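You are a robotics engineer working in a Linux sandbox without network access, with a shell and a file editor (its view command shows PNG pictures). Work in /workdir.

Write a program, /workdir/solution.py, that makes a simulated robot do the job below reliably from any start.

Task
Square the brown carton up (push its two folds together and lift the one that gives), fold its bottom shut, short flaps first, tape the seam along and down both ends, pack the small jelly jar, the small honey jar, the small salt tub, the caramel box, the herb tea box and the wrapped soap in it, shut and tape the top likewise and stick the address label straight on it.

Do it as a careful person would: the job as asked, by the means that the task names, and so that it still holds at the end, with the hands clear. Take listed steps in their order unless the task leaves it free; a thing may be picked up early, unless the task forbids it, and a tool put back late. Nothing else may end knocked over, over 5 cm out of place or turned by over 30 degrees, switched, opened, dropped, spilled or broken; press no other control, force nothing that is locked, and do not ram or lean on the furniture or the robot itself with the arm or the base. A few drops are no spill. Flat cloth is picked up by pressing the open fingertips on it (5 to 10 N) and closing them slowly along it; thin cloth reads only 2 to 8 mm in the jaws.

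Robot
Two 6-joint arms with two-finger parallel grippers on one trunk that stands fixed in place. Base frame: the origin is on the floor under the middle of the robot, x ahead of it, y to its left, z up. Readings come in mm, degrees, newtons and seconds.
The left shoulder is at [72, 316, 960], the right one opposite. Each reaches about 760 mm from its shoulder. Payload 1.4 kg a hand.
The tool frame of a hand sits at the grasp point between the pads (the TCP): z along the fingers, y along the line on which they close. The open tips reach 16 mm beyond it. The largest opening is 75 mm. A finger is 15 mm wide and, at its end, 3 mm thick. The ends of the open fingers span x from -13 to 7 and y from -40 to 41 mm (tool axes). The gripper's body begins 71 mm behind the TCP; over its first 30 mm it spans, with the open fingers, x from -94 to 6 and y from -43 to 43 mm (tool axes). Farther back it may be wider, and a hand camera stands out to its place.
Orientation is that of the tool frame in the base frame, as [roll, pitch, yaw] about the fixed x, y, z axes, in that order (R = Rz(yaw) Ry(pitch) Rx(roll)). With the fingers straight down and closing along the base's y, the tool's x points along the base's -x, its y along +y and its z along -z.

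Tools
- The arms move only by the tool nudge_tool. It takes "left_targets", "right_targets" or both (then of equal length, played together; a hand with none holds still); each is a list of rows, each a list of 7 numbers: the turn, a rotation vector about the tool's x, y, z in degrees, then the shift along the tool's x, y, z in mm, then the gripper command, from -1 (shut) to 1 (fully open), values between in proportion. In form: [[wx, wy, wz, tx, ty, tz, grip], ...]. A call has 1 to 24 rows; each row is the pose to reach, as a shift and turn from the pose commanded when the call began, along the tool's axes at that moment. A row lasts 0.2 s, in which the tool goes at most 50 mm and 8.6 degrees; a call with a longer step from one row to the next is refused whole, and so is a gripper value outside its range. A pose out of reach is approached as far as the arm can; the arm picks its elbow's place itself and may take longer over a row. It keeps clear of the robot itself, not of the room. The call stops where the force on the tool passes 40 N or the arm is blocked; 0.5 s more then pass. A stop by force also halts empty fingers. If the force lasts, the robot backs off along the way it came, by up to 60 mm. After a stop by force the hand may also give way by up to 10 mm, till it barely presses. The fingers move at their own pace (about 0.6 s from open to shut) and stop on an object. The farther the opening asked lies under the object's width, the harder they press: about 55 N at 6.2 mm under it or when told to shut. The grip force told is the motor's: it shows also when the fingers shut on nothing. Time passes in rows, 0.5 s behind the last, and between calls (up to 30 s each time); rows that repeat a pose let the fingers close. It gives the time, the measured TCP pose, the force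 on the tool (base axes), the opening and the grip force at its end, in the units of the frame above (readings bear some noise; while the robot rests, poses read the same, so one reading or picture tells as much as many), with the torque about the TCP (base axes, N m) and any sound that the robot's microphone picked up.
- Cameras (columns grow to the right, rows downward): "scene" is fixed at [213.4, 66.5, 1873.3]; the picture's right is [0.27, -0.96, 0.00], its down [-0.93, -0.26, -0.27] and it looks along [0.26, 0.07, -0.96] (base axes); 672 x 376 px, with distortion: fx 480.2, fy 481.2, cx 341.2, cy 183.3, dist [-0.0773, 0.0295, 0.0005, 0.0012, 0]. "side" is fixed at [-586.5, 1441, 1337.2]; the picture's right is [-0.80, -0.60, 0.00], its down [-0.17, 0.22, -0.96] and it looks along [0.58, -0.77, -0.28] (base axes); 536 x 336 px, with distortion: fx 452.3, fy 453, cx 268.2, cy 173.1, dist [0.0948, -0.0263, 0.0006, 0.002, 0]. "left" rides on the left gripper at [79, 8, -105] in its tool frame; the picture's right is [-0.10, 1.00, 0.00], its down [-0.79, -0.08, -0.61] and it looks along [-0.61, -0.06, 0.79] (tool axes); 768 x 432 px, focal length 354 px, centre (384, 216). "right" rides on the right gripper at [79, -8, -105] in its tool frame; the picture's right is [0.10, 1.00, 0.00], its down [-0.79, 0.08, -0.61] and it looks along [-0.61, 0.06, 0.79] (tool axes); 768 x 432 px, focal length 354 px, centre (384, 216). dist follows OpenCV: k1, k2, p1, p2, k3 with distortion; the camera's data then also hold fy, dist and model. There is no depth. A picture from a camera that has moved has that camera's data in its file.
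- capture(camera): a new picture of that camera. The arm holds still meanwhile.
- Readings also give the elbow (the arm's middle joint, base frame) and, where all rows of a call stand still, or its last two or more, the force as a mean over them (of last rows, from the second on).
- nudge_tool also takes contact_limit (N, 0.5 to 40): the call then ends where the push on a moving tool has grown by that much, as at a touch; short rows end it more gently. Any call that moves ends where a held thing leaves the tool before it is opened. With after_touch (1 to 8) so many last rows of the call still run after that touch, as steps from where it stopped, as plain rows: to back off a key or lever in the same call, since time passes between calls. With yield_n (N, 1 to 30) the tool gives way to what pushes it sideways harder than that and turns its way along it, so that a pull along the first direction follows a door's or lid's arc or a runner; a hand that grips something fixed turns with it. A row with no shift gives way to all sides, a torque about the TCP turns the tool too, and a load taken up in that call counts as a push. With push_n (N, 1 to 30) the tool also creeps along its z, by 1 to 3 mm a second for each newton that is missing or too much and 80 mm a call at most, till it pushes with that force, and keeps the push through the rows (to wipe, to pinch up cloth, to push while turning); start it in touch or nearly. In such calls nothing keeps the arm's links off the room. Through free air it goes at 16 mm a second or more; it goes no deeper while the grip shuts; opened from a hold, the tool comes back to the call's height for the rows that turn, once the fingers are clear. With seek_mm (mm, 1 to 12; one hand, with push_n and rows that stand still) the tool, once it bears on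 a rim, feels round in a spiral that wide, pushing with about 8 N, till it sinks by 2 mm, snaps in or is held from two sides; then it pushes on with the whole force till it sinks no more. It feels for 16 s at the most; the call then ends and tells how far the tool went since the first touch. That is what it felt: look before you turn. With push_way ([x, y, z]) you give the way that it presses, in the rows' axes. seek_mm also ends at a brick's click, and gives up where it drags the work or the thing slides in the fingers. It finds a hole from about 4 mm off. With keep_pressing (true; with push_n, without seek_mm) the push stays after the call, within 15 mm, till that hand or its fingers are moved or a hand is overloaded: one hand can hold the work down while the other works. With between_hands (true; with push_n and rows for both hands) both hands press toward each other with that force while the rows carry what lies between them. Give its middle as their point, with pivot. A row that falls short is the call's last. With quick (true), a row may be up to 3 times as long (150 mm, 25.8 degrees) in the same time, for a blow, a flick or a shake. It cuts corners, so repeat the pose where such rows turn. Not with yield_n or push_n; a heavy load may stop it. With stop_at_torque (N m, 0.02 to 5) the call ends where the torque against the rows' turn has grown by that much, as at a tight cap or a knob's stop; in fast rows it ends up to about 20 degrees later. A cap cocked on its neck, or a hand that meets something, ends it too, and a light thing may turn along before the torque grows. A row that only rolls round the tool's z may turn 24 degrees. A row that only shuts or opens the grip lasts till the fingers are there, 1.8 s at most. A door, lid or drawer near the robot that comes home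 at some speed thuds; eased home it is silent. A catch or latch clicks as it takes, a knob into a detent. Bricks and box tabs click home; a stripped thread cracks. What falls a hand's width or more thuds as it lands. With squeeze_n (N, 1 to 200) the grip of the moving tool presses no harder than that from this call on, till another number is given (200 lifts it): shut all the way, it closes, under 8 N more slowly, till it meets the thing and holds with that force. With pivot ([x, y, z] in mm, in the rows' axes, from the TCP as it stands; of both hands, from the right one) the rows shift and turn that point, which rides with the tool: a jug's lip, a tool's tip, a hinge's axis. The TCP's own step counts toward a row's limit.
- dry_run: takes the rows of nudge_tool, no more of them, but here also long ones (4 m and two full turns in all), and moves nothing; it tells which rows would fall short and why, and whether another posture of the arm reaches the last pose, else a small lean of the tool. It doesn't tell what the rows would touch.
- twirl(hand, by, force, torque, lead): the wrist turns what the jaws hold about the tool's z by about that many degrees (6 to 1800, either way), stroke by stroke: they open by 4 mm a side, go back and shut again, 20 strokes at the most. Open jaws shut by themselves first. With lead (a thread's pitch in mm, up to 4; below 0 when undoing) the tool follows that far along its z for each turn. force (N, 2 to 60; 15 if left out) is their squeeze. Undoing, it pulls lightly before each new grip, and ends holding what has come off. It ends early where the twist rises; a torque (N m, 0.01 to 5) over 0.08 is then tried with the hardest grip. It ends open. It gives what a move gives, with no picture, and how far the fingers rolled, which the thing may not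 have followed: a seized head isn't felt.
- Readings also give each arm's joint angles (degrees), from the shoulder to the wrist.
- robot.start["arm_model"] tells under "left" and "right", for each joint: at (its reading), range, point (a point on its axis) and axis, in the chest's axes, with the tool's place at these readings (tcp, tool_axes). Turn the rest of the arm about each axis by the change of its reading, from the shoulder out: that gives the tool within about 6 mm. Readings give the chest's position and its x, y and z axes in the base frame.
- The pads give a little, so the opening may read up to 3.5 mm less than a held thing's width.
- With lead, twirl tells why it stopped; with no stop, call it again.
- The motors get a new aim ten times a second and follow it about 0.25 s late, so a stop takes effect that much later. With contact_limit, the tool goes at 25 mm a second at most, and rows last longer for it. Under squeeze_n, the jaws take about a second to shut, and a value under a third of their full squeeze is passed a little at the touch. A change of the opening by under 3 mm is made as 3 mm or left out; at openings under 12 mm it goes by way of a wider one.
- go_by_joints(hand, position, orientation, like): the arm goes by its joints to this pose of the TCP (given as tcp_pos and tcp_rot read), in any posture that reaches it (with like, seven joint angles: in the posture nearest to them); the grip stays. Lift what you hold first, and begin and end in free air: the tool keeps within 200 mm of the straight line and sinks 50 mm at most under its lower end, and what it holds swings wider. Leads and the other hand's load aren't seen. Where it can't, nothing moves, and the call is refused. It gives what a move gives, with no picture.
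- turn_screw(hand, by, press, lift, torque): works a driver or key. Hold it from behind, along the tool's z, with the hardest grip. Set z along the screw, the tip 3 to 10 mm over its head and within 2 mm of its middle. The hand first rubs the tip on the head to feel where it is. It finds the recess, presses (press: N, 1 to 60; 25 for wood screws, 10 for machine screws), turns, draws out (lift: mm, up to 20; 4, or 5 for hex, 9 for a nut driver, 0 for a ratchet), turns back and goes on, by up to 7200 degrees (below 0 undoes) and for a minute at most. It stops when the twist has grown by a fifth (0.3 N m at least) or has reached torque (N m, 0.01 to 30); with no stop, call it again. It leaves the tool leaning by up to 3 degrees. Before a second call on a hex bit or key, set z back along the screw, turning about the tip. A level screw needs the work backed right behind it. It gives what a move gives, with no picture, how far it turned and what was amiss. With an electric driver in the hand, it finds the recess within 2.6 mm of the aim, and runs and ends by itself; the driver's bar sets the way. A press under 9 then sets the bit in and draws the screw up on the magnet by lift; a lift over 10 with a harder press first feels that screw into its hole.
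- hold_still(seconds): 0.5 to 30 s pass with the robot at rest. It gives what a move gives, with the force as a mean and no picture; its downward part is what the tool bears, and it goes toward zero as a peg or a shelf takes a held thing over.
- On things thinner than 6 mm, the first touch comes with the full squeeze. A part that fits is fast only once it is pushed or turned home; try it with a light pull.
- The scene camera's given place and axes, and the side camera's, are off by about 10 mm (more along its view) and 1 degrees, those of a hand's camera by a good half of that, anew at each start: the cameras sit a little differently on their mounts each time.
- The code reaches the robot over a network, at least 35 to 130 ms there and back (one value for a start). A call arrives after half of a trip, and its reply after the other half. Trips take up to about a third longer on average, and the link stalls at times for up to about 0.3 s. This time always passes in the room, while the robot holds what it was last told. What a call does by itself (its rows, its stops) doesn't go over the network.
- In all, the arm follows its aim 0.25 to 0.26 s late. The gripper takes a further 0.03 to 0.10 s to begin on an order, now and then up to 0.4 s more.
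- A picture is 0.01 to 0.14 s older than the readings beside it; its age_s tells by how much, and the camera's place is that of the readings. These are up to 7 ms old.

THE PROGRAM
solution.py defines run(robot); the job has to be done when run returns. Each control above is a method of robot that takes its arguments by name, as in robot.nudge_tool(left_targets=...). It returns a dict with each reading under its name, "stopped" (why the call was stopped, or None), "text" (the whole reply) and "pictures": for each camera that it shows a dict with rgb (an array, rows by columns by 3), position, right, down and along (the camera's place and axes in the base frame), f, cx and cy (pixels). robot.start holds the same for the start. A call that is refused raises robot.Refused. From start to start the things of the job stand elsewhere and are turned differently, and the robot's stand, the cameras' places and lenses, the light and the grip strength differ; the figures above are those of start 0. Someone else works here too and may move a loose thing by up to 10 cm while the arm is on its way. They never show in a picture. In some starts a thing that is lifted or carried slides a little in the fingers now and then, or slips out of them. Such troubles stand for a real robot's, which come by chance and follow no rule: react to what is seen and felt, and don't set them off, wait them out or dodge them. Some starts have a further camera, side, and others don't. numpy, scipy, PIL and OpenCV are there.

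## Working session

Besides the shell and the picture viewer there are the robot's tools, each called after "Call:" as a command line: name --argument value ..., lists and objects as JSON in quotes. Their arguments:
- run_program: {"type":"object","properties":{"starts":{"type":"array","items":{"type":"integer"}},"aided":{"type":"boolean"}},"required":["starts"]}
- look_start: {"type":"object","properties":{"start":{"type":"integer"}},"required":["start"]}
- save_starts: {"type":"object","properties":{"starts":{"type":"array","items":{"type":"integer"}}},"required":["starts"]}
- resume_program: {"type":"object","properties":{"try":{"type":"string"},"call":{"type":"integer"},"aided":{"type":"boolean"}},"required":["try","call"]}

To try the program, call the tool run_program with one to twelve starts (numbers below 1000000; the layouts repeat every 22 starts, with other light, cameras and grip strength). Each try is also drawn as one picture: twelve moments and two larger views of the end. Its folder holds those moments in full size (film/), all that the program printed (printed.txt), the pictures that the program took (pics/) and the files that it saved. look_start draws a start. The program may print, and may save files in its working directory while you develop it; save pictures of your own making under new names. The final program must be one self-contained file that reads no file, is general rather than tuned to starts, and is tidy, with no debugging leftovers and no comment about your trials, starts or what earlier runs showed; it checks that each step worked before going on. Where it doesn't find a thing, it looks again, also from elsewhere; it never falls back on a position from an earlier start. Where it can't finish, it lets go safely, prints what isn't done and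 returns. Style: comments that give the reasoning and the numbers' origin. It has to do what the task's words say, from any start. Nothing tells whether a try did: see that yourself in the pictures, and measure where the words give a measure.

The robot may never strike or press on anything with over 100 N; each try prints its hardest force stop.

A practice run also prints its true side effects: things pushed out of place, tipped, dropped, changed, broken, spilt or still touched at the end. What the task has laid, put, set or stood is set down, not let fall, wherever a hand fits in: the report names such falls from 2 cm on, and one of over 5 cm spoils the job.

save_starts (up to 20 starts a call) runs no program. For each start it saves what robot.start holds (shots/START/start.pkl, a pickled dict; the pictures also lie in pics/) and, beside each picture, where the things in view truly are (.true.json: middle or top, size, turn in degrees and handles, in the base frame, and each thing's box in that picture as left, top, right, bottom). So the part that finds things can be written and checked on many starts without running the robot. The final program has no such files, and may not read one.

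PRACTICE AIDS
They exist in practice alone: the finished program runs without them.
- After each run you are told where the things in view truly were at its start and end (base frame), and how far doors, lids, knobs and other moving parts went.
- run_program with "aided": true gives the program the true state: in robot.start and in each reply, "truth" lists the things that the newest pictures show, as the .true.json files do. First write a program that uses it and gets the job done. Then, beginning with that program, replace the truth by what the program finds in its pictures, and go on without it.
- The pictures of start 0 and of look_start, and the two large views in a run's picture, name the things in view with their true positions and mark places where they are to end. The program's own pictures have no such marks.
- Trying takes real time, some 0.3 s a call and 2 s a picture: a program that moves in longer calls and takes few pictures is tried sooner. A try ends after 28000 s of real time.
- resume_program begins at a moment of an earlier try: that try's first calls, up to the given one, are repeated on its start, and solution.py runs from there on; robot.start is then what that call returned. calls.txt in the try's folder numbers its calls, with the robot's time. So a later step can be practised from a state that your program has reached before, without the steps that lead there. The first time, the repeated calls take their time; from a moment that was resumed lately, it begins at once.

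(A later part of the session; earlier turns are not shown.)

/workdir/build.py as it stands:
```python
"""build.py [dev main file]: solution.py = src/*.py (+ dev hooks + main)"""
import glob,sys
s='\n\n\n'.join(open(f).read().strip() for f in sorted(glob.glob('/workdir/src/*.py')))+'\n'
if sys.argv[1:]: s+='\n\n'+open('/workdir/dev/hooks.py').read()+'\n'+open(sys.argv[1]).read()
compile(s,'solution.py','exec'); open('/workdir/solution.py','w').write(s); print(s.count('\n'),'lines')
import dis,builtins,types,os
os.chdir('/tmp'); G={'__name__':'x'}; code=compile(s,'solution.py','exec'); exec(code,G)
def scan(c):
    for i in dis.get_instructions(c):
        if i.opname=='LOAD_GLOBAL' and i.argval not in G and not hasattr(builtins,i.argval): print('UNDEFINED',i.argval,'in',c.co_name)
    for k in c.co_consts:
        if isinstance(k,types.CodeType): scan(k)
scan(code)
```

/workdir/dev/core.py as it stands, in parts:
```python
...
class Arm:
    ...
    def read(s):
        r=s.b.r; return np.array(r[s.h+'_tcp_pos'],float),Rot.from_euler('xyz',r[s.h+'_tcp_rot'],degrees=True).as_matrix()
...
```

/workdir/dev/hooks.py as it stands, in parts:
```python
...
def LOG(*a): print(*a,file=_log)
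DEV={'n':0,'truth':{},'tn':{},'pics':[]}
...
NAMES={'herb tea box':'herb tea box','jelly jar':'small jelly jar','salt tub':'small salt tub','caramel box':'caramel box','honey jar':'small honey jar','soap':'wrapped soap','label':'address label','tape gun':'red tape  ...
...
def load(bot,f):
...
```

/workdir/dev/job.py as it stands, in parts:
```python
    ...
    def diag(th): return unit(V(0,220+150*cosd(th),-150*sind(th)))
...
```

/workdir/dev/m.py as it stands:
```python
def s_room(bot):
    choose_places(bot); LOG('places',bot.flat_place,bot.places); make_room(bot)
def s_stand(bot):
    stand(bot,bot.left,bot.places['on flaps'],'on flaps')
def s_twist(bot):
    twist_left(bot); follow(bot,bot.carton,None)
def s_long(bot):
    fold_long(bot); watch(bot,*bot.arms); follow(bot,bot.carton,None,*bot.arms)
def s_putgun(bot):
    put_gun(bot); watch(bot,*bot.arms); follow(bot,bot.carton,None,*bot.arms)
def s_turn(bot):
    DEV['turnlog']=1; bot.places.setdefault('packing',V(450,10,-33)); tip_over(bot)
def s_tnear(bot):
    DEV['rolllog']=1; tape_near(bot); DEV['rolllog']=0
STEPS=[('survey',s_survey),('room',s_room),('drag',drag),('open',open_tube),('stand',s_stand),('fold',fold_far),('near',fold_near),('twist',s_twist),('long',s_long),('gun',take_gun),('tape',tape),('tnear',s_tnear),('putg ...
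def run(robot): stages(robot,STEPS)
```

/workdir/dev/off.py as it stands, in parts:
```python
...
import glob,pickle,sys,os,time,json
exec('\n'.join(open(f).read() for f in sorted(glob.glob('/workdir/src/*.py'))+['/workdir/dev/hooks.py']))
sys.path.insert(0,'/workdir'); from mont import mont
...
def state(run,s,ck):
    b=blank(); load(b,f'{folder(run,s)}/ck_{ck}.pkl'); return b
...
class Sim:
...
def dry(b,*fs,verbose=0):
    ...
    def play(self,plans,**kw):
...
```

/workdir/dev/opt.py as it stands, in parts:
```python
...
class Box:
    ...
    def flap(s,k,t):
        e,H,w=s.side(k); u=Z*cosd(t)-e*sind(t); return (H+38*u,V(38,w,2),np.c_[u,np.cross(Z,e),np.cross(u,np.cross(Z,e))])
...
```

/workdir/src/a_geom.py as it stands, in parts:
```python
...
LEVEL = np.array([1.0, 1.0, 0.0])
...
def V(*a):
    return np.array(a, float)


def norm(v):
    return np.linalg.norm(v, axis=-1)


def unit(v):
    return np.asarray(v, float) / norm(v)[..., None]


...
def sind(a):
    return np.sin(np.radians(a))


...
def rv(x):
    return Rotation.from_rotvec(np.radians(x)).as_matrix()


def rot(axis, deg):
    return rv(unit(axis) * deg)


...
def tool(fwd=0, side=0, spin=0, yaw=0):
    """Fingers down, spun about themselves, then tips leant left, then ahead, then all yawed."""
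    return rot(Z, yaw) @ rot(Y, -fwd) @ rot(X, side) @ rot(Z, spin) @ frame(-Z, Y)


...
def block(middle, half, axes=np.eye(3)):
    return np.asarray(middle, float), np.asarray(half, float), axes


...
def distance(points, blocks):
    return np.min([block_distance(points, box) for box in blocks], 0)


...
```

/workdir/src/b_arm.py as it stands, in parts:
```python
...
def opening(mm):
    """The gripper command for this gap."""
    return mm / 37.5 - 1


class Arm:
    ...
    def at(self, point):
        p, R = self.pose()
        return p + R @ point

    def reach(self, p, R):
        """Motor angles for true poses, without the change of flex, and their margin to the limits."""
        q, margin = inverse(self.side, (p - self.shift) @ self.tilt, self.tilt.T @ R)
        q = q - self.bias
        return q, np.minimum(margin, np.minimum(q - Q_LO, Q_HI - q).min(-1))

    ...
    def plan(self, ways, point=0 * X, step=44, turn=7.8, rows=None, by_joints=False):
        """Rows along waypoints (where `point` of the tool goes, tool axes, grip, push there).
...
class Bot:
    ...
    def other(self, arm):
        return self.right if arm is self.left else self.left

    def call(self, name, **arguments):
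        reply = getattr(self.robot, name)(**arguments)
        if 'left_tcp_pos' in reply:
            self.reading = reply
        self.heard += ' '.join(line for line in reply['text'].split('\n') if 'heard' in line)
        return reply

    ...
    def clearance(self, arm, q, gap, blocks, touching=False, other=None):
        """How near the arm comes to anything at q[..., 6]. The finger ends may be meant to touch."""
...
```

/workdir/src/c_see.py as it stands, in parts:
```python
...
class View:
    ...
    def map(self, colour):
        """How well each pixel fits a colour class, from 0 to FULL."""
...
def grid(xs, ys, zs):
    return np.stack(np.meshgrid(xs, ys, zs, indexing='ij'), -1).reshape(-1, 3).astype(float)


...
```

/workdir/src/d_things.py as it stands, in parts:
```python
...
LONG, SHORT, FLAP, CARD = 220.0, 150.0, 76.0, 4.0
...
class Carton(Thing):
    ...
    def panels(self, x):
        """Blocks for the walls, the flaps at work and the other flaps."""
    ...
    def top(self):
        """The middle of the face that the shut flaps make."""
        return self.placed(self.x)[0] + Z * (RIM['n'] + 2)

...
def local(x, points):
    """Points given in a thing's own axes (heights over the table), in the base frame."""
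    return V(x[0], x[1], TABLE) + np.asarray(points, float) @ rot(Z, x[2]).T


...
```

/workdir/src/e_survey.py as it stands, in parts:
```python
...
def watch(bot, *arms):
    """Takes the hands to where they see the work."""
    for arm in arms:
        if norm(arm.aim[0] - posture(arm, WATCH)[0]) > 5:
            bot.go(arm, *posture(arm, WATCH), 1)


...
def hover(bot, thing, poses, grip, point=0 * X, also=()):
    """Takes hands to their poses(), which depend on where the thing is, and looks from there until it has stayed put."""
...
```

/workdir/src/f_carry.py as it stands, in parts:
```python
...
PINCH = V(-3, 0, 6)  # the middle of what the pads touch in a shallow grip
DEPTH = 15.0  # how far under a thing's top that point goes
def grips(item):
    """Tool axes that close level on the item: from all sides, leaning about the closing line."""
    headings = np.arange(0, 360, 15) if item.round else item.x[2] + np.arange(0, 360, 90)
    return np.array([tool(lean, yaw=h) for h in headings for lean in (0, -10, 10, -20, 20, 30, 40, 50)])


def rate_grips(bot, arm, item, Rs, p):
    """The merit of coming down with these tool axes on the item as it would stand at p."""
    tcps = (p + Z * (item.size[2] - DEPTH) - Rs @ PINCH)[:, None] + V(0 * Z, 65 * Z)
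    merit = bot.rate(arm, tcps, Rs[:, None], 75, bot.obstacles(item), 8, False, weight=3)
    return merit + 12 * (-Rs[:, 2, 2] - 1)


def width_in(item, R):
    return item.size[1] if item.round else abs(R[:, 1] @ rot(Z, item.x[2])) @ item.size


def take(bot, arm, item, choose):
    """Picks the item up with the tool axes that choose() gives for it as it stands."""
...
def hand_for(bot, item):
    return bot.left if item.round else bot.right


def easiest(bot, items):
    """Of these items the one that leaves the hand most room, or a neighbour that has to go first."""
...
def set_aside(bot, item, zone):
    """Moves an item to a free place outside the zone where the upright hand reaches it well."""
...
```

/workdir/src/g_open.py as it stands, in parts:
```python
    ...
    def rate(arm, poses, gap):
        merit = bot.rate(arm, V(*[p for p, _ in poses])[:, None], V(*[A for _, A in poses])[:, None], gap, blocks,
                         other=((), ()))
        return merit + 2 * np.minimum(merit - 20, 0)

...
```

View /workdir/runs/084_start1/film.png

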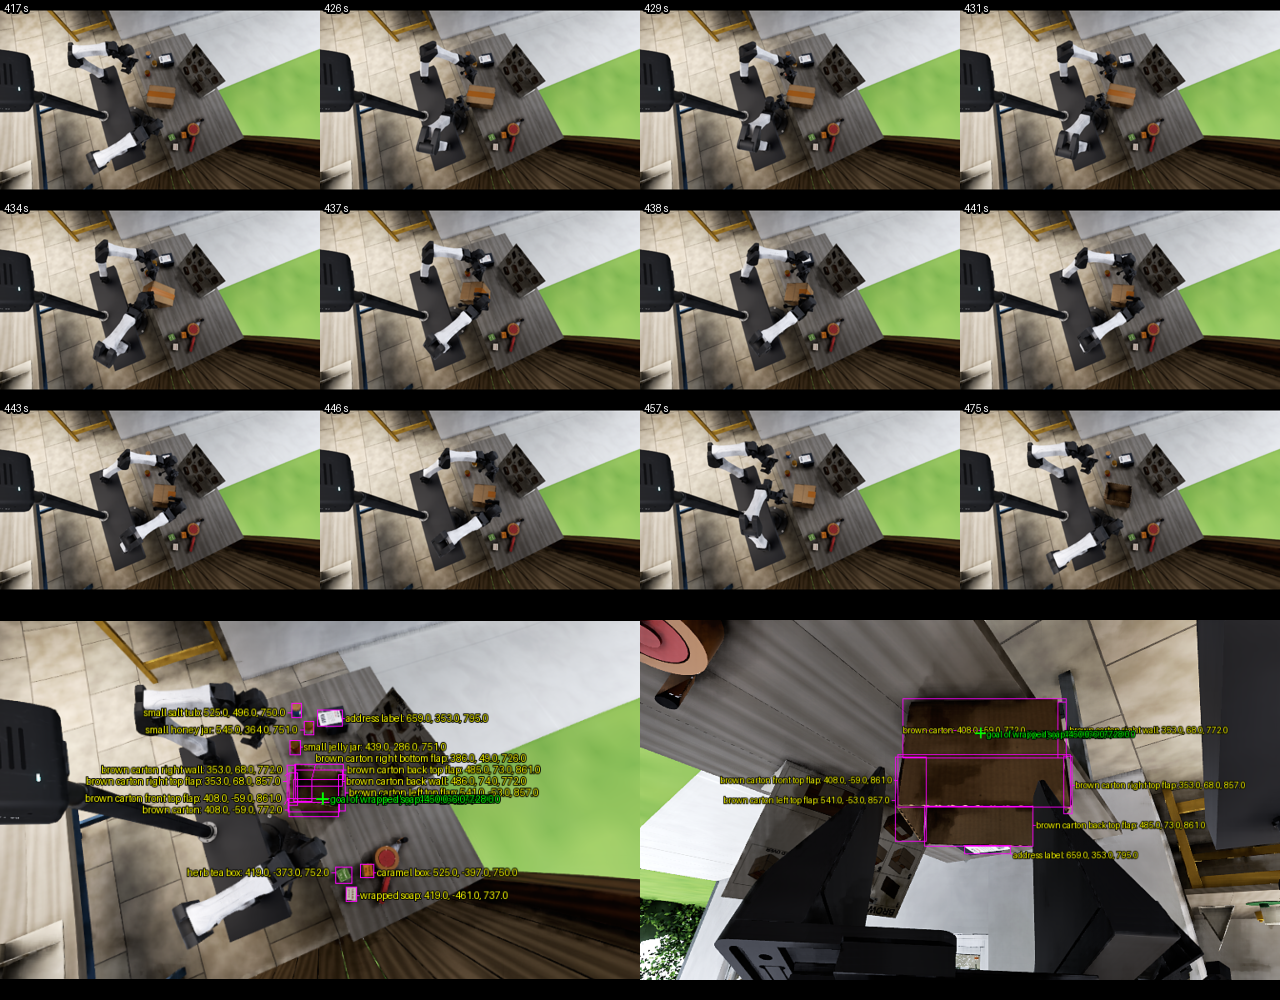

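```bash
cd /workdir; cat src/f_carry.py src/d_things.py
```

```text
# =====================================================================================
# Carrying the goods
# =====================================================================================
PINCH = V(-3, 0, 6)  # the middle of what the pads touch in a shallow grip
DEPTH = 15.0  # how far under a thing's top that point goes


def grips(item):
    """Tool axes that close level on the item: from all sides, leaning about the closing line."""
    headings = np.arange(0, 360, 15) if item.round else item.x[2] + np.arange(0, 360, 90)
    return np.array([tool(lean, yaw=h) for h in headings for lean in (0, -10, 10, -20, 20, 30, 40, 50)])


def rate_grips(bot, arm, item, Rs, p):
    """The merit of coming down with these tool axes on the item as it would stand at p."""
    tcps = (p + Z * (item.size[2] - DEPTH) - Rs @ PINCH)[:, None] + V(0 * Z, 65 * Z)
    merit = bot.rate(arm, tcps, Rs[:, None], 75, bot.obstacles(item), 8, False, weight=3)
    return merit + 12 * (-Rs[:, 2, 2] - 1)


def width_in(item, R):
    return item.size[1] if item.round else abs(R[:, 1] @ rot(Z, item.x[2])) @ item.size


def take(bot, arm, item, choose):
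    """Picks the item up with the tool axes that choose() gives for it as it stands."""
    for _ in range(4):
        R, yaw = choose(), item.x[2]
        bot.go(arm, item.p + Z * (item.size[2] + 55), R, 1, point=PINCH)
        if follow(bot, item, arm) > 25 or not item.round and abs(wrap(item.x[2] - yaw, 90)) > 20:
            continue
        R = R if item.round else rot(Z, wrap(item.x[2] - yaw, 90)) @ R
        p, width = item.p + Z * (item.size[2] - DEPTH), width_in(item, R)
        bot.play({arm: arm.plan([(p + Z * 40, R), (p + Z * 15,), (p,)], PINCH, step=20)})
        if arm.at(PINCH)[2] < p[2] + 8:  # otherwise a finger stands on something
            # Thin cartons are spoilt by a hard grip; glass is heavier and takes more.
            bot.play({arm: arm.plan([(None, None, -1)])}, squeeze_n=25 if item.round else 12)
            if abs(arm.gap - width + 1) < 6:
                arm.load = item.weight, PINCH + R.T @ Z * (DEPTH - item.size[2] / 2)
                arm.held, item.grasp = V((*arm.load[1], 33)), (R, item.x[2])
                bot.move(arm, p + Z * 80, point=PINCH, step=25)
                if arm.gap > width - 8:
                    bot.things.remove(item)
                    return
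                arm.load = arm.held = None
        bot.play({arm: arm.plan([(None, None, 1), (p + Z * 80,)], PINCH)})
    raise Failed(f'the {item.name} could not be picked up')


def put(bot, arm, item, p, R, rise=70):
    """Sets the held item down at p with the tool at R. Tells whether it stayed in the hand that long."""
    width, grip = width_in(item, item.grasp[0]), p + Z * (item.size[2] - DEPTH)
    bot.go(arm, grip + Z * rise, R, point=PINCH)
    held = arm.gap > width - 8
    if held:
        bot.play({arm: arm.plan([(grip + Z * 15,)], PINCH, step=25) + arm.plan([(grip,)], PINCH, rows=1)})
        held = arm.gap > width - 8
    arm.load = arm.held = None
    bot.play({arm: arm.plan([(None, None, opening(min(75, width + 12)))])}, squeeze_n=200)
    bot.move(arm, grip + Z * rise, point=PINCH, step=25)
    item.x = V(p[0], p[1], item.grasp[1] + heading(R @ item.grasp[0].T @ X))
    bot.things.append(item)
    return held


def hand_for(bot, item):
    return bot.left if item.round else bot.right


def easiest(bot, items):
    """Of these items the one that leaves the hand most room, or a neighbour that has to go first."""
    def merit(item):
        return rate_grips(bot, hand_for(bot, item), item, grips(item), item.p).max()

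    best = max(items, key=merit)
    if merit(best) > 12:
        return best
    return max([item for item in bot.items if item in bot.things and norm(item.p - best.p) < 110], key=merit)


def set_aside(bot, item, zone):
    """Moves an item to a free place outside the zone where the upright hand reaches it well."""
    arm = hand_for(bot, item)
    spots = grid(np.arange(max(bot.edge + 60, 290), 620, 15), np.arange(bot.fence + 85, 660, 15), [TABLE])
    out = norm((spots - base(arm.side)) * LEVEL)
    room = distance(spots + Z * 30, bot.obstacles(item))
    merit = np.minimum(room, 85) + np.minimum(distance(spots, zone) - 40, 0) * 3 - 0.02 * norm(spots - item.p) \
        - np.maximum(out - 450, 0) * 0.5 - np.maximum(270 - out, 0)
    spot = spots[merit.argmax()]
    turns = np.array([rot(Z, turn) for turn in range(-90, 91, 15)])

    def places(R):
        return rate_grips(bot, arm, item, turns @ R, spot) - 0.02 * abs(np.arange(-90, 91, 15))

    def choose():
        Rs = grips(item)
        merit = rate_grips(bot, arm, item, Rs, item.p)
        return Rs[max(merit.argsort()[-10:], key=lambda i: merit[i] + places(Rs[i]).max())]

    take(bot, arm, item, choose)
    put(bot, arm, item, spot, turns[places(item.grasp[0]).argmax()] @ item.grasp[0])


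def clear_for(bot, arm, poses, gap=75):
    """Sets aside the goods that this arm would meet at these poses."""
    zone = [block(middle * LEVEL + Z * TABLE, (radius, radius, 99)) for pose in poses
            for middle, radius in zip(*arm.balls(arm.reach(*pose)[0], gap)) if middle[2] - radius < TABLE + 70]
    for item in bot.items:
        if zone and item in bot.things and distance(item.p, zone) < 28:
            set_aside(bot, item, zone + work_zone(bot)[2:])
# =====================================================================================
# The things of the job. Sizes are measured; colour classes take
# warm = (r - b) / sum, green = (2 g - r - b) / sum and the brightness, all against the table.
# =====================================================================================
def card(warm, green, bright):
    return ramp(warm, 0.04, 0.18)


def lit_card(warm, green, bright):
    return np.clip(warm * bright / 0.22, 0, 1.3)


def brown(warm, green, bright):
    return np.minimum(ramp(warm, 0.05, 0.11), ramp(abs(green), 0.11, 0.07))


def vivid(warm, green, bright):
    return ramp(np.hypot(warm, green), 0.03, 0.17)


def grey(warm, green, bright):
    return np.minimum(ramp(np.hypot(warm, green), 0.07, 0.035), ramp(bright, 1.7, 1.3))


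def gold(warm, green, bright):
    return np.minimum(ramp(warm, 0.07, 0.13), ramp(green, 0.045, 0.085))


def amber(warm, green, bright):
    return np.minimum(ramp(warm, 0.15, 0.25), ramp(green, -0.03, 0.01))


def orange(warm, green, bright):
    return np.minimum(ramp(warm, 0.22, 0.3), ramp(abs(green + 0.07), 0.09, 0.05))


def red(warm, green, bright):
    return ramp(green, -0.12, -0.22)


def blue(warm, green, bright):
    return ramp(warm, -0.05, -0.16)


def leaf(warm, green, bright):
    return ramp(green - warm, 0.03, 0.13)


def white(warm, green, bright):
    return np.minimum(ramp(bright, 0.95, 1.65), ramp(np.hypot(warm, green), 0.13, 0.07))


def dark(warm, green, bright):
    return np.minimum(ramp(bright, 0.9, 0.7), ramp(warm, 0.0, -0.06))


LONG, SHORT, FLAP, CARD = 220.0, 150.0, 76.0, 4.0
RIM = {'a': 47.0, 'n': 50.5}  # the flaps' creases over the walls' middle: short and long flaps
FLAPS = ('a+', 'a-', 'n+', 'n-')


class Carton(Thing):
    """x: the walls' middle (2), the long walls' heading, the walls' angle (90 is square), 4 flap angles.

    a runs along the long walls and n across them; a flap is named by the side that it hangs on.
    Lying on a long wall or on end, it has the flaps at work toward the robot; otherwise they are on top.
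    """
    spread = V(25, 25, 10, 10, 6, 6, 6, 6)
    reaches, enough = (20, 14, 10, 7, 5, 3), (0.45, 60)

    def __init__(self, x, state):
        super().__init__('carton', card, np.array(x, float))
        self.state = state  # 'lying', 'on flaps', 'on end' or 'upright'

    def placed(self, x):
        """The middle and the axes: along the long walls, across them, toward the flaps at work."""
        a = toward(x[2])
        if self.state == 'lying':
            return V(x[0], x[1], TABLE + CARD + SHORT / 2 * sind(x[3])), a, Z, np.cross(a, Z)
        if self.state == 'on end':
            return V(x[0], x[1], TABLE + CARD + LONG / 2), Z, np.cross(Z, a), -a
        return V(x[0], x[1], TABLE + RIM['n'] + (FLAP if self.state == 'on flaps' else CARD)), a, np.cross(Z, a), Z

    def panels(self, x):
        """Blocks for the walls, the flaps at work and the other flaps."""
        middle, a, n, w = self.placed(x)
        d = n * sind(x[3]) + a * cosd(x[3])
        walls, flaps, lower = [], [], []
        for key, angle in zip(FLAPS, x[4:]):
            sign, rim = (1 if key[1] == '+' else -1), RIM[key[0]]
            run, length, shift = (d, SHORT, a * LONG / 2) if key[0] == 'a' else (a, LONG, d * SHORT / 2)
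            out = np.cross(run, w)
            out = out * np.sign(out @ shift) * sign
            wall = middle + sign * shift + out * CARD / 2
            walls.append(block(wall, (length / 2, rim, CARD / 2), np.c_[run, w, out]))
            for group, up, t in ((flaps, w, angle), (lower, -w, 90 * (self.state in ('on end', 'upright')))):
                reach, face = up * cosd(t) - out * sind(t), up * sind(t) + out * cosd(t)
                hinge = wall + up * rim - out * CARD / 2
                group.append(block(hinge + reach * FLAP / 2 + face * CARD / 2,
                                   (length / 2 - 3, FLAP / 2, CARD / 2), np.c_[run, reach, face]))
        return walls, flaps, lower

    def parts(self, x):
        return [corners(b) for group in self.panels(x) for b in group]

    def blocks(self):
        return sum(self.panels(self.x), [])

    @property
    def yaws(self):
        return self.x[2] + np.arange(-48, 49, 8)

    def probes(self):
        walls, flaps, lower = self.panels(np.r_[0, 0, 0, self.x[3:]])
        inside = np.concatenate([corners(block(b[0], b[1] * V(.8, .7, 0), b[2]))[::2] for b in walls + lower])
        outside = np.concatenate([corners(b) for b in walls]) * V(1.35, 1.45, 0)
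        if self.state == 'lying':
            outside = grid((-145, 145), (-100, 0, 100), [0])
        if self.state == 'on end':
            outside = grid((-110, -40, 30), (-115, 115), [220])
        return [(inside - Z * TABLE, card, 1), (outside[::4 if len(outside) > 8 else 1], card, 0)]

    @property
    def top(self):
        """The middle of the face that the shut flaps make."""
        return self.placed(self.x)[0] + Z * (RIM['n'] + 2)

    def expect(self, **angles):
        """Sets flap angles, named far (a+), near (a-), left (n+) and right (n-)."""
        for name, angle in angles.items():
            self.x[4 + ('far', 'near', 'left', 'right').index(name)] = angle


class Sheet(Thing):
    """The upper faces of the flat carton. Its cut edges lie in shadow, so these give the sharper outline."""
    spread = V(40, 40, 10)
    reaches, enough = (20, 14, 8, 5, 3), (0.3, 60)
    yaws = np.arange(-150, -29, 6)

    def __init__(self, x=None):
        super().__init__('flat carton', lit_card, x)

    def parts(self, x):
        a = toward(x[2])  # to the right; the short wall lies on the left and slopes down to its fold
        faces = []
        for u0, u1, w0, w1 in ((-185, -35, -47, 47), (-35, 185, -50.5, 50.5), (-182, -39, 47, 123),
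                               (-182, -39, -123, -47), (-31, 181, 50.5, 126.5), (-31, 181, -126.5, -50.5)):
            faces.append(np.array([V(x[0], x[1], TABLE + 13 + min(u + 35, 0) * 0.035) + a * u + np.cross(Z, a) * w
                                   for u in (u0, u1) for w in (w0, w1)]))
        return faces

    def blocks(self):
        return [block(self.p + Z * 7, (185, 127, 7), rot(Z, self.x[2]))]

    def probes(self):
        inside = grid(np.linspace(-165, 165, 6), np.linspace(-108, 108, 4), [10])
        outside = np.r_[grid((-205, 205), (-90, 0, 90), [5]), grid(np.linspace(-150, 150, 4), (-147, 147), [5])]
        return [(inside, card, 1), (outside, card, 0)]


def ring(radius, z, count=8):
    return toward(np.arange(count) * 360 / count) * radius + Z * z


def local(x, points):
    """Points given in a thing's own axes (heights over the table), in the base frame."""
    return V(x[0], x[1], TABLE) + np.asarray(points, float) @ rot(Z, x[2]).T


# Length, width and height, whether it is round, the colour of its top and that of its sides.
GOODS = {'herb tea box': (V(50, 50, 64), False, leaf, leaf), 'jelly jar': (V(52, 52, 62), True, gold, red),
         'salt tub': (V(50, 50, 60), True, brown, blue), 'caramel box': (V(52, 40, 60), False, vivid, orange),
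         'honey jar': (V(52, 52, 62), True, gold, amber), 'soap': (V(54, 42, 34), False, white, None)}


class Item(Thing):
    def __init__(self, name):
        self.size, self.round, self.top, self.side = GOODS[name]
        super().__init__(name, vivid if self.side else white)
        self.weight = 1.5 if self.round else 0.7
        self.turns = (0,) if self.round else range(0, 90 if self.size[0] == self.size[1] else 180, 30)

    def solid(self, x):
        length, width, height = self.size
        if self.round:
            return local(x, np.r_[ring(width / 2, 0, 20), ring(width / 2, height - 12, 20), ring(24, height, 20)])
        return local(x, grid((-length / 2, length / 2), (-width / 2, width / 2), (0, height)))

    def parts(self, x):
        # The soap's sides are as grey as the table: only its top stands out.
        return [self.solid(x) if self.side else self.solid(x)[1::2]]

    def bulk(self):
        return [self.solid(self.x)]

    def blocks(self):
        return [block(self.p + Z * self.size[2] / 2, self.size / 2, rot(Z, self.x[2]))]

    def probes(self):
        height = self.size[2]
        return [(ring(13, height, 6), self.top, 1), (ring(50, height), self.top, 0), (ring(60, 0), grey, 1)] \
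            + [(ring(20, 12), self.side, 1)] * bool(self.side)


class Gun(Thing):
    """x: the middle of the handle and the heading from there toward the roller. It lies on its side."""
    AXIS = 29.0  # the height of its middle plane
    yaws = np.arange(0, 360, 8)

    def __init__(self, x=None):
        super().__init__('tape gun', vivid, x)

    def parts(self, x):
        handle = np.r_[grid((-55, 69), (-12, 12), (17, 43)), grid((-55, 69), (-8, 8), (13, 47))]
        return [local(x, handle), local(x, np.r_[ring(53.5, 4, 24), ring(53.5, 55, 24)] + V(132, 25, 0))]

    def bulk(self):
        return self.parts(self.x) + [local(self.x, grid((190, 247), (-46, 0), (4, 54)))]

    def blocks(self):
        return [block(local(self.x, middle), half, rot(Z, self.x[2])) for middle, half in
                (((10, 0, 29), (66, 12, 17)), ((133, 20, 29), (54, 59, 29)), ((215, -23, 29), (33, 24, 29)))]

    def probes(self):
        return [(grid((-45, 0, 45), [0], [38]), red, 1), (ring(22, 54, 6) + V(133, 25, 0), red, 1),
                (np.r_[grid((-45, 0, 45), (-30, 30), [38]), ring(47, 54) + V(133, 25, 0)], red, 0)]


class Label(Thing):
    """x: the label's middle on its feeder, and the heading from its free end to its far end."""
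    HEIGHT = 75.0
    yaws = np.arange(-60, 61, 8)

    def __init__(self):
        super().__init__('label', white)

    def parts(self, x):
        return [local(x, grid((-57, 57), (-38, 38), [self.HEIGHT]))]

    def bulk(self):
        return [corners(b) for b in self.blocks()]

    def blocks(self):
        return [block(local(self.x, (26, 0, 37.5)), (59, 60, 37.5), rot(Z, self.x[2])),
                block(local(self.x, (-40, 0, 74)), (17, 38, 1), rot(Z, self.x[2]))]

    def probes(self):
        return [(grid((-50, -15, 15, 50), (-30, 30), [self.HEIGHT]), white, 1),
                (np.r_[grid((-5, 30, 65), (-49, 49), [self.HEIGHT]), grid([70], (-25, 0, 25), [self.HEIGHT])], dark, 1)]


class Board(Thing):
    """The card of instructions, 410 x 300, which leans back by 30 degrees. x: its foot's middle and facing."""
    yaws = np.arange(-16, 17, 4)
    LEAN = rot(Y, 30)

    def __init__(self):
        super().__init__('instruction board', brown)

    def face(self, points):
        return V(*[(0, -u, w) for u, w in points]) @ self.LEAN.T + Z * 8

    def parts(self, x):
        return [local(x, self.face([(u, w) for u in (-205, 205) for w in (0, 300)]))]

    def blocks(self):
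        return [block(local(self.x, self.face([(0, 150)])[0] + X * 40), (40, 205, 150), rot(Z, self.x[2]) @ self.LEAN)]

    def probes(self):
        drawn = [(u + d, w) for u, w in ((-152, 213), (-52, 222), (48, 226), (148, 228), (-150, 128), (-52, 138),
                                         (48, 120), (-100, 32), (100, 62)) for d in (-15, 15)]
        blank = [(u, w) for u in (-105, 0, 100) for w in (130, 225)] + [(u, w) for u in (-150, -50, 50, 150)
                                                                        for w in (90, 178)] + [(0, 50), (150, 135)]
        return [(self.face(drawn), brown, 1), (self.face(blank), brown, 0)]

    def bulk(self):
        return []

    def confirm(self, views, others, pose):
        self.x = pose
        return self.score > 0.3


def locate(views, thing, others, near=None, within=130):
    """Searches the table, or the part round `near`, and fits the best match. Tells whether it is convincing."""
    step = 10
    xs, ys = (np.arange(230, 960, step), np.arange(-650, 800, step)) if near is None else \
        (np.arange(c - within, c + within + 1, step) for c in near[:2])
    poses, score = search(views, thing.probes(), xs, ys, thing.yaws,
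                          [b for o in others if o is not thing and o.x is not None for b in o.blocks()])
    before, trials = thing.x, [(False, 0, 0, thing.x)]
    for _ in range(3):
        pose, thing.score = poses[score.argmax()], score.max()
        if thing.score < 0.015 or max(trial[:2] for trial in trials) > (True, thing.enough[0] + 0.12):
            break
        for turn in thing.turns:
            thing.x = before
            trials.append((thing.confirm(views, others, pose + Z * turn), thing.support, thing.found, thing.x))
        score = score * (norm((poses - pose) * V(1, 1, 2 * (len(thing.yaws) > 1))) > 40)
    good, thing.support, thing.found, x = max(trials, key=lambda trial: trial[:2])
    thing.x = x if good else before
    return good


def find_fence(views):
    """The y at which the grey table ends on the right. A fence may stand right there."""
    ys = np.arange(-440, -800, -10.0)
    points = grid(np.arange(430, 800, 20), ys, [TABLE]).reshape(-1, len(ys), 3)
    total, count = (a.sum(0) for a in sightings(views, grey, points))
    share = total / (count + 1)
    return ys[np.cumsum(share - 0.45).argmax()]
```

```bash
cd /workdir; cat > src/k_pack.py <<'E'
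# =====================================================================================
# Packing. The hand has to go 12 cm down between the standing flaps. Each arm fills the row along its own
# long wall, with its camera outside that flap. The ends of a row are reached by setting the item down
# tilted: let go, it settles outward. The low soap needs the whole hand inside.
# =====================================================================================
FLOOR = 8.0  # the top of the shut flaps
# Each item's place along the seam and left of it, and the camera's heading against the seam.
CELLS = {'jelly jar': (76, 42, 90), 'honey jar': (-72, 42, 90), 'salt tub': (2, 42, 90),
         'caramel box': (-72, -42, -90), 'herb tea box': (70, -42, -90), 'soap': (0, -30, 180)}


def climb(x, steps, merit):
    """Improves x by these steps, one or two at a time, for as long as merit(rows of x) grows."""
    moves = np.r_[np.zeros((1, len(x))), np.diag(steps), -np.diag(steps)]
    moves = np.unique((moves[:, None] + moves).reshape(-1, len(x)), axis=0)
    best = -np.inf
    while (merits := merit(x + moves)).max() > best + 0.01:
        x, best = x + moves[merits.argmax()], merits.max()
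    return x, best


def lining(bot):
    """What the hand may meet in the carton."""
    walls, flaps, _ = bot.carton.panels(bot.carton.x)
    return walls + flaps + [block(local(bot.carton.x, (a, n, FLOOR + size[2] / 2)), size / 2, rot(Z, bot.carton.x[2]))
                            for a, n, size in bot.packed]


def stowing(bot, arm, item, lean, width):
    """The best way to stand the item near its cell: its merit, the place, and the pinch and tool axes at release."""
    carton, blocks, cell = bot.carton, lining(bot), V(*CELLS[item.name])

    def poses(x):  # x: place (2), the camera's heading, the tilt of the item's top (2), the height of release
        tilt = np.c_[x[:, 3:5], 0 * x[:, 0]] @ rot(Z, carton.x[2]).T + 1e-6 * X
        T, edge = rv(np.cross(Z, tilt)), unit(tilt) * width / 2
        foot = local(carton.x, np.c_[x[:, :2], FLOOR + abs(x[:, 5])])
        pinch = foot + edge + np.einsum('kij,kj->ki', T, Z * (item.size[2] - DEPTH) - edge)
        return foot, pinch, T @ rv(Z * (carton.x[2] + x[:, 2:3] + 180)) @ tool(lean)

    def merit(x):
        foot, pinch, Rs = poses(x)
        hand = bot.rate(arm, (pinch - Rs @ PINCH)[:, None], Rs[:, None], width + 10, blocks, 8, False, ((), ()), 2)
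        tilt = norm(x[:, 3:5])
        return hand + 2 * np.minimum(distance(foot + Z * 20, blocks) - 27, 6) - 0.25 * norm(x[:, :2] - cell[:2]) \
            - abs(x[:, 2] - cell[2]) * (0.02 if item.round else 0.2) - 0.1 * tilt - 2 * np.maximum(tilt - 22, 0) \
            - 0.3 * abs(x[:, 5]) - 3 * np.maximum(abs(x[:, 5]) - 12, 0)

    starts = [np.r_[cell, -cell[0] / 4, across, 4] for across in (-10, 0, 10)]
    x, best = max((climb(x, (2, 2, 5, 2, 2, 2), merit) for x in starts), key=lambda found: found[1])
    DEV['x'] = x
    return (best, x[:2], *(part[0] for part in poses(x[None])[1:]))


def way_out(bot, arm, item, pinch, R, gap):
    """Poses from the release up to where the item clears the flaps. The hand leans as its reach requires."""
    ways, blocks = [(pinch, R), (pinch - R[:, 2] * 20, R)], lining(bot)
    shifts, turns = grid((-7, 0, 7), (-7, 0, 7), [22]), grid((-5, 0, 5), (-5, 0, 5), [0])
    shifts, turns = np.repeat(shifts, 9, 0), np.tile(turns, (9, 1))
    while ways[-1][0][2] < bot.carton.top[2] + FLAP + item.size[2]:
        ps, Rs = ways[-1][0] + shifts, rv(turns) @ ways[-1][1]
        merit = bot.rate(arm, (ps - Rs @ PINCH)[:, None], Rs[:, None], gap, blocks, 15, False, ((), ()))
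        i = (merit - 0.1 * norm(shifts * LEVEL) - 0.1 * norm(turns)).argmax()
        ways.append((ps[i], Rs[i]))
    return ways
E
cat > /tmp/t7.py <<'E'
exec(open('/workdir/dev/off.py').read())
b=state(84,1,'end'); b.carton.x[3:]=90,0,0,0,0
for place in ((450,10,-33),):
  b.carton.x[:3]=place; b.packed=[]
  for name in CELLS:
    item=[i for i in b.items if i.name==name][0]; arm=hand_for(b,item); res=[]
    for lean in (-20,-10,0,10,20):
        t0=time.time(); m,c,p,R=stowing(b,arm,item,lean,item.size[1]); q,mg=arm.reach(p-R@PINCH,R)
        cl=b.clearance(arm,q,item.size[1]+10,lining(b),False,((),()))
        print(f'{name:12s} lean {lean:3d} merit {m:5.1f} x',DEV['x'],f'margin {mg:.0f} clear {cl:.0f} t {time.time()-t0:.1f}'); res.append((m,lean,c,p,R))
    m,lean,c,p,R=max(res,key=lambda r:r[0])
    arm.held=V((*(PINCH+tool(lean).T@Z*(27+DEPTH-item.size[2])),27))
    W=way_out(b,arm,item,p,R,item.size[1]+10)
    print('   out',[(int(arm.reach(p-R@PINCH,R)[1]),int(b.clearance(arm,arm.reach(p-R@PINCH,R)[0],item.size[1]+10,lining(b),False,((),())))) for p,R in W])
    arm.held=None; b.packed.append((*c,item.size))
E
export OMP_NUM_THREADS=1 OPENBLAS_NUM_THREADS=1; python3 /tmp/t7.py
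```

```text
jelly jar    lean -20 merit  41.0 x [ 76.  42.  85. -17.   8.   0.] margin 30 clear 8 t 0.1
jelly jar    lean -10 merit  41.1 x [ 76.  42.  90. -17.   8.   0.] margin 32 clear 8 t 0.1
jelly jar    lean   0 merit  41.3 x [ 76.  42.  90. -17.   2.   0.] margin 30 clear 8 t 0.0
jelly jar    lean  10 merit  41.2 x [ 76.  42.  85. -17.  -4.   0.] margin 24 clear 8 t 0.1
jelly jar    lean  20 merit  40.9 x [ 76.  42.  90. -17. -12.   0.] margin 28 clear 8 t 0.1
   out [(30, 4), (30, 4), (31, 15), (31, 15), (31, 15), (31, 15), (30, 15), (25, 16), (18, 27), (19, 44)]
honey jar    lean -20 merit  40.2 x [-68.  42.  95.  12.  10.   0.] margin 17 clear 8 t 0.1
honey jar    lean -10 merit  40.9 x [-70.  42.  90.  14.   8.   0.] margin 17 clear 8 t 0.1
honey jar    lean   0 merit  41.1 x [-70.  42.  90.  14.   2.   0.] margin 17 clear 8 t 0.1
honey jar    lean  10 merit  41.0 x [-70.  42.  90.  14.  -4.   0.] margin 16 clear 8 t 0.1
honey jar    lean  20 merit  40.9 x [-72.  42.  95.  16. -12.   0.] margin 15 clear 9 t 0.1
   out [(16, 4), (12, 4), (20, 9), (15, 13), (15, 16), (15, 19), (18, 18), (17, 21), (16, 31), (15, 47)]
salt tub     lean -20 merit  35.3 x [ 2.  42.  85.   1.5 12.   2. ] margin 28 clear 5 t 0.1
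salt tub     lean -10 merit  37.2 x [ 0.  42.  75.   3.5  6.  12. ] margin 17 clear 8 t 0.1
salt tub     lean   0 merit  37.2 x [ 2.  42.  75.   1.5  2.   4. ] margin 15 clear 6 t 0.1
salt tub     lean  10 merit  36.0 x [ 2.  42.  75.   1.5 -6.   6. ] margin 15 clear 6 t 0.1
salt tub     lean  20 merit  38.5 x [  0.   42.  110.    3.5 -10.    2. ] margin 30 clear 7 t 0.1
   out [(30, 7), (29, 5), (26, 14), (21, 15), (17, 17), (18, 19), (18, 20), (18, 23), (17, 33), (17, 49)]
caramel box  lean -20 merit  37.9 x [-70. -42. -90.  12. -18.   8.] margin 23 clear 8 t 0.1
caramel box  lean -10 merit  40.1 x [-72. -40. -90.  14. -12.   2.] margin 29 clear 8 t 0.1
caramel box  lean   0 merit  40.7 x [-70. -42. -90.  12.  -2.   2.] margin 29 clear 8 t 0.1
caramel box  lean  10 merit  41.0 x [-72. -42. -90.  12.   6.   0.] margin 31 clear 8 t 0.1
caramel box  lean  20 merit  40.6 x [-70. -40. -90.  12.  12.   0.] margin 37 clear 8 t 0.1
   out [(31, 7), (28, 7), (28, 16), (24, 16), (19, 17), (14, 18), (17, 19), (19, 21), (21, 30), (15, 44)]
herb tea box lean -20 merit  39.1 x [ 70.  -42.  -90.  -15.5 -14.    6. ] margin 17 clear 8 t 0.1
herb tea box lean -10 merit  41.4 x [ 70.  -42.  -90.  -13.5  -8.    0. ] margin 23 clear 9 t 0.1
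herb tea box lean   0 merit  41.6 x [ 70.  -42.  -90.  -13.5  -2.    0. ] margin 30 clear 9 t 0.1
herb tea box lean  10 merit  41.6 x [ 70.  -42.  -90.  -13.5   4.    0. ] margin 35 clear 9 t 0.1
herb tea box lean  20 merit  41.2 x [ 70.  -42.  -90.  -13.5  12.    0. ] margin 36 clear 9 t 0.1
   out [(29, 4), (29, 4), (30, 14), (27, 14), (24, 14), (19, 14), (24, 15), (19, 17), (23, 28), (16, 44)]
soap         lean -20 merit -14.7 x [  0. -30. 180.   0. -10.  12.] margin 31 clear -19 t 0.1
soap         lean -10 merit  18.5 x [  0. -28. 180. -12.   2.   0.] margin 30 clear -3 t 0.1
soap         lean   0 merit  18.2 x [  0. -28. 180.   0.   2.   4.] margin 27 clear -3 t 0.1
soap         lean  10 merit  18.9 x [  0. -30. 180.   6.   4.   6.] margin 26 clear -3 t 0.1
soap         lean  20 merit  17.1 x [ -2. -28. 180.  -6.   2.   2.] margin 43 clear -4 t 0.1
   out [(25, -2), (24, -1), (23, 3), (14, 13), (19, 17), (15, 20), (20, 26), (14, 35), (18, 45), (20, 57)]
```

```bash
cd /workdir; python3 - <<'E'
s=open('src/k_pack.py').read()
s=s.replace("'salt tub': (2, 42, 90)","'salt tub': (2, 46, 90)")
s=s.replace("""        return hand + 2 * np.minimum(distance(foot + Z * 20, blocks) - 27, 6) - 0.25 * norm(x[:, :2] - cell[:2]) \\""","""        return hand + 2 * np.minimum(distance(foot + Z * 20, blocks) - item.size[0] / 2, 4) - 0.25 * norm(x[:, :2] - cell[:2]) \\""")
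s=s.replace("width + 10, blocks, 8","width + 8, blocks, 8")
s+='''

def stow(bot, item):
    arm, carton, rated = hand_for(bot, item), bot.carton, {}

    def merit(R):
        key = round(np.degrees(np.arcsin(-R[2, 0]))), round(width_in(item, R))
        if key not in rated:
            rated[key] = stowing(bot, arm, item, *key)[0]
        return rated[key]

    def merits():
        Rs = grips(item)
        Rs = Rs[abs(Rs[:, 2, 0]) < sind(25)]
        return Rs, rate_grips(bot, arm, item, Rs, item.p), V(*map(merit, Rs))

    def choose():
        Rs, taking, placing = merits()
        return Rs[(taking + placing).argmax()]

    def way_in():
        R = item.grasp[0]
        width = width_in(item, R)
        m, place, pinch, R = stowing(bot, arm, item, np.degrees(np.arcsin(-R[2, 0])), width)
        LOG('   stow', item.name, round(m), DEV['x'])
        return place, way_out(bot, arm, item, pinch, R, width + 8)[::-1]

    if merits()[1].max() < 22:  # the steep hand doesn't get at it where it stands
        set_aside(bot, item, packing_zone(bot))
    take(bot, arm, item, choose)
    width = width_in(item, item.grasp[0])
    hover(bot, carton, lambda: {arm: way_in()[1][0]}, None, PINCH, [bot.other(arm)])
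    place, ways = way_in()
    if arm.gap > width - 8:
        bot.play({arm: arm.plan(ways, PINCH, step=16)})
    short = arm.at(PINCH)[2] - ways[-1][0][2]
    LOG('   short', round(short), 'gap', arm.gap)
    arm.load = arm.held = None
    bot.play({arm: arm.plan([(None, None, opening(width + 9))])}, squeeze_n=200)
    bot.play({arm: arm.plan(ways[-2::-1], PINCH, step=25)})
    bot.packed.append((*place, item.size))
    it(bot)


def packing_zone(bot):
    return [block(local(bot.carton.x, 0 * X), (150, 130, 99), rot(Z, bot.carton.x[2]))]


def pack(bot):
    bot.packed = []
    for name in CELLS:
        item = next(item for item in bot.items if item.name == name)
        while (first := easiest(bot, [item])) is not item:
            set_aside(bot, first, packing_zone(bot) + [block(item.p, (70, 70, 99))])
        watch(bot, bot.other(hand_for(bot, item)))
        stow(bot, item)
    watch(bot, *bot.arms)
'''
open('src/k_pack.py','w').write(s)
s=open('src/f_carry.py').read()
s=s.replace("""                arm.held, item.grasp = V((*arm.load[1], 33)), (R, item.x[2])""","""                arm.held, item.grasp = V((*(PINCH + R.T @ Z * (27 + DEPTH - item.size[2])), 27)), (R, item.x[2])""")
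open('src/f_carry.py','w').write(s)
s=open('dev/hooks.py').read()
s+='''
def it(bot):
    if not hasattr(bot.robot,'capture'): return
    bot.call('capture',camera='scene'); T=DEV['truth']; u=T.get('brown carton inside'); M=rot(Z,bot.carton.x[2])
    LOG('      ITEMS cin',u['top'],*[f"{k[:5]}{((V(*t['centre'])-u['top'])@M).round().astype(int)} t{t.get('tilt')}" for k,n in NAMES.items() for t in [T.get(n)] if t and DEV['tn'][n]==DEV['n'] and norm(V(*t['centre'])-u['top'])<170])
'''
open('dev/hooks.py','w').write(s)
s=open('dev/m.py').read()
s=s.replace("('right',set_upright)]","('right',set_upright),('end',lambda b:None),('pack',pack)]")
open('dev/m.py','w').write(s)
E
cat > /tmp/t8.py <<'E'
exec(open('/workdir/dev/off.py').read())
b=state(84,1,'end'); DEV['carton']=1
dry(b,pack,verbose=1)
E
export OMP_NUM_THREADS=1 OPENBLAS_NUM_THREADS=1; python3 /tmp/t8.py | grep -v '^#' ; python3 build.py dev/m.py
```

```text
   stow jelly jar 36 [ 76.  40.  90. -19.   0.   0.]
   stow jelly jar 36 [ 76.  40.  90. -19.   0.   0.]
   stow jelly jar 36 [ 76.  40.  90. -19.   0.   0.]
   short 0 gap 51.0
   stow honey jar 37 [-72.  42.  90.  14.  -6.   0.]
   stow honey jar 37 [-72.  42.  90.  14.  -6.   0.]
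   stow honey jar 37 [-72.  42.  90.  14.  -6.   0.]
   short 1 gap 51.0
   stow salt tub 36 [  2.   42.  110.   -0.5  -6.    4. ]
   stow salt tub 36 [  2.   42.  110.   -0.5  -6.    4. ]
   stow salt tub 36 [  2.   42.  110.   -0.5  -6.    4. ]
   short 1 gap 49.0
   stow caramel box 36 [-72. -40. -90.  18.   4.   2.]
   stow caramel box 36 [-72. -40. -90.  18.   4.   2.]
   stow caramel box 36 [-72. -40. -90.  18.   4.   2.]
   short 1 gap 51.00000000000001
   stow herb tea box 37 [ 70.  -38.  -90.  -13.5  -2.    0. ]
   stow herb tea box 37 [ 70.  -38.  -90.  -13.5  -2.    0. ]
   stow herb tea box 37 [ 70.  -38.  -90.  -13.5  -2.    0. ]
   short 1 gap 49.000000000000014
   stow soap 16 [  2. -26. 180.  -2.   0.   0.]
   stow soap 16 [  2. -26. 180.  -2.   0.   0.]
   stow soap 16 [  2. -26. 180.  -2.   0.   0.]
   short 1 gap 41.0
t111 stowR:carto15=-3
2390 lines
```

Call:
resume_program --try "084_start1" --call 358 --aided true

```text
start 1: the program ran to its end; ended at 617 s after 80 calls; force stops 0; side effects: none; picture: runs/085_start1/film.png
truly, at the start (base frame, mm): brown carton middle [539.0, -40.0, 722.0], turned -100.0 degrees; small jelly jar middle [438.0, 242.0, 751.0], turned -137.0 degrees; brown carton inside top [495.0, -32.0, 798.0], turned -100.0 degrees; small honey jar middle [545.0, 364.0, 751.0], turned -42.0 degrees; small salt tub middle [525.0, 496.0, 750.0], turned 70.0 degrees; caramel box middle [377.0, -52.0, 750.0], turned -107.0 degrees; herb tea box middle [419.0, -373.0, 752.0], turned -89.0 degrees; wrapped soap middle [419.0, -461.0, 737.0], turned -116.0 degrees; address label middle [659.0, 353.0, 795.0], turned -99.0 degrees; brown carton back bottom flap middle [427.0, -173.0, 731.0], turned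 to 0.0 degrees (shut 90.0, open 0.0); brown carton right bottom flap middle [425.0, -208.0, 724.0], turned to -0.0 degrees (shut 90.0, open 0.0); brown carton front bottom flap middle [452.0, -25.0, 722.0], turned to 0.0 degrees (shut 90.0, open 0.0); brown carton left bottom flap middle [461.0, 9.0, 728.0], turned to 0.0 degrees (shut 90.0, open 0.0); brown carton back wall middle [514.0, -188.0, 731.0], turned to 178.0 degrees (shut 90.0, open 0.0); brown carton left wall middle [545.0, -5.0, 728.0], turned to 2.0 degrees (shut 90.0, open 0.0); brown carton back top flap middle [602.0, -203.0, 731.0], turned to 0.0 degrees (shut 90.0, open 0.0)
truly, at the end (base frame, mm): brown carton middle [407.0, -61.0, 772.0], turned 147.0 degrees; small jelly jar middle [533.0, 2.0, 758.0], turned 105.0 degrees; brown carton inside top [448.0, 3.0, 728.0], turned 147.0 degrees; small honey jar middle [411.0, 76.0, 758.0], turned -146.0 degrees; small salt tub middle [470.0, 43.0, 754.0], turned 45.0 degrees; caramel box middle [364.0, 9.0, 757.0], turned -33.0 degrees; herb tea box middle [482.0, -66.0, 759.0], turned -33.0 degrees; wrapped soap middle [427.0, -14.0, 741.0], turned 147.0 degrees; address label middle [659.0, 353.0, 795.0], turned -99.0 degrees; brown carton right top flap middle [352.0, 65.0, 857.0], turned to 1.3 degrees (shut 90.0, open 0.0); brown carton front top flap middle [406.0, -61.0, 861.0], turned to -0.4 degrees (shut 90.0, open 0.0); brown carton back top flap middle [484.0, 71.0, 861.0], turned to 0.9 degrees (shut 90.0, open 0.0); brown carton right wall middle [351.0, 66.0, 772.0], turned to 87.5 degrees (shut 90.0, open 0.0); brown carton back wall middle [484.0, 71.0, 772.0], turned to 92.5 degrees (shut 90.0, open 0.0); brown carton left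 top flap middle [540.0, -55.0, 857.0], turned to 0.3 degrees (shut 90.0, open 0.0); brown carton right bottom flap middle [384.0, 46.0, 726.0], turned to 89.9 degrees (shut 90.0, open 0.0)
truly, parts that move: brown carton back bottom flap turns from 90 (shut) to 0 (open) degrees: 0 at the start, 0 to 90.3 on the way, 90.2 at the end; brown carton right bottom flap turns from 90 (shut) to 0 (open) degrees: -0 at the start, -0 to 90 on the way, 89.9 at the end; brown carton front bottom flap turns from 90 (shut) to 0 (open) degrees: 0 at the start, 0 to 90.3 on the way, 90.2 at the end; brown carton left bottom flap turns from 90 (shut) to 0 (open) degrees: 0 at the start, 0 to 90 on the way, 89.9 at the end; brown carton back wall turns from 90 (shut) to 0 (open) degrees: 178 at the start, 92.5 to 178 on the way, 92.5 at the end; brown carton left wall turns from 90 (shut) to 0 (open) degrees: 2 at the start, 2 to 87.5 on the way, 87.5 at the end; brown carton back top flap turns from 90 (shut) to 0 (open) degrees: 0 at the start, 0 to 1.6 on the way, 0.9 at the end; brown carton front top flap turns from 90 (shut) to 0 (open) degrees: 0.4 at the start, -1.8 to 2.2 on the way, -0.4 at the end
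DONE 617
```

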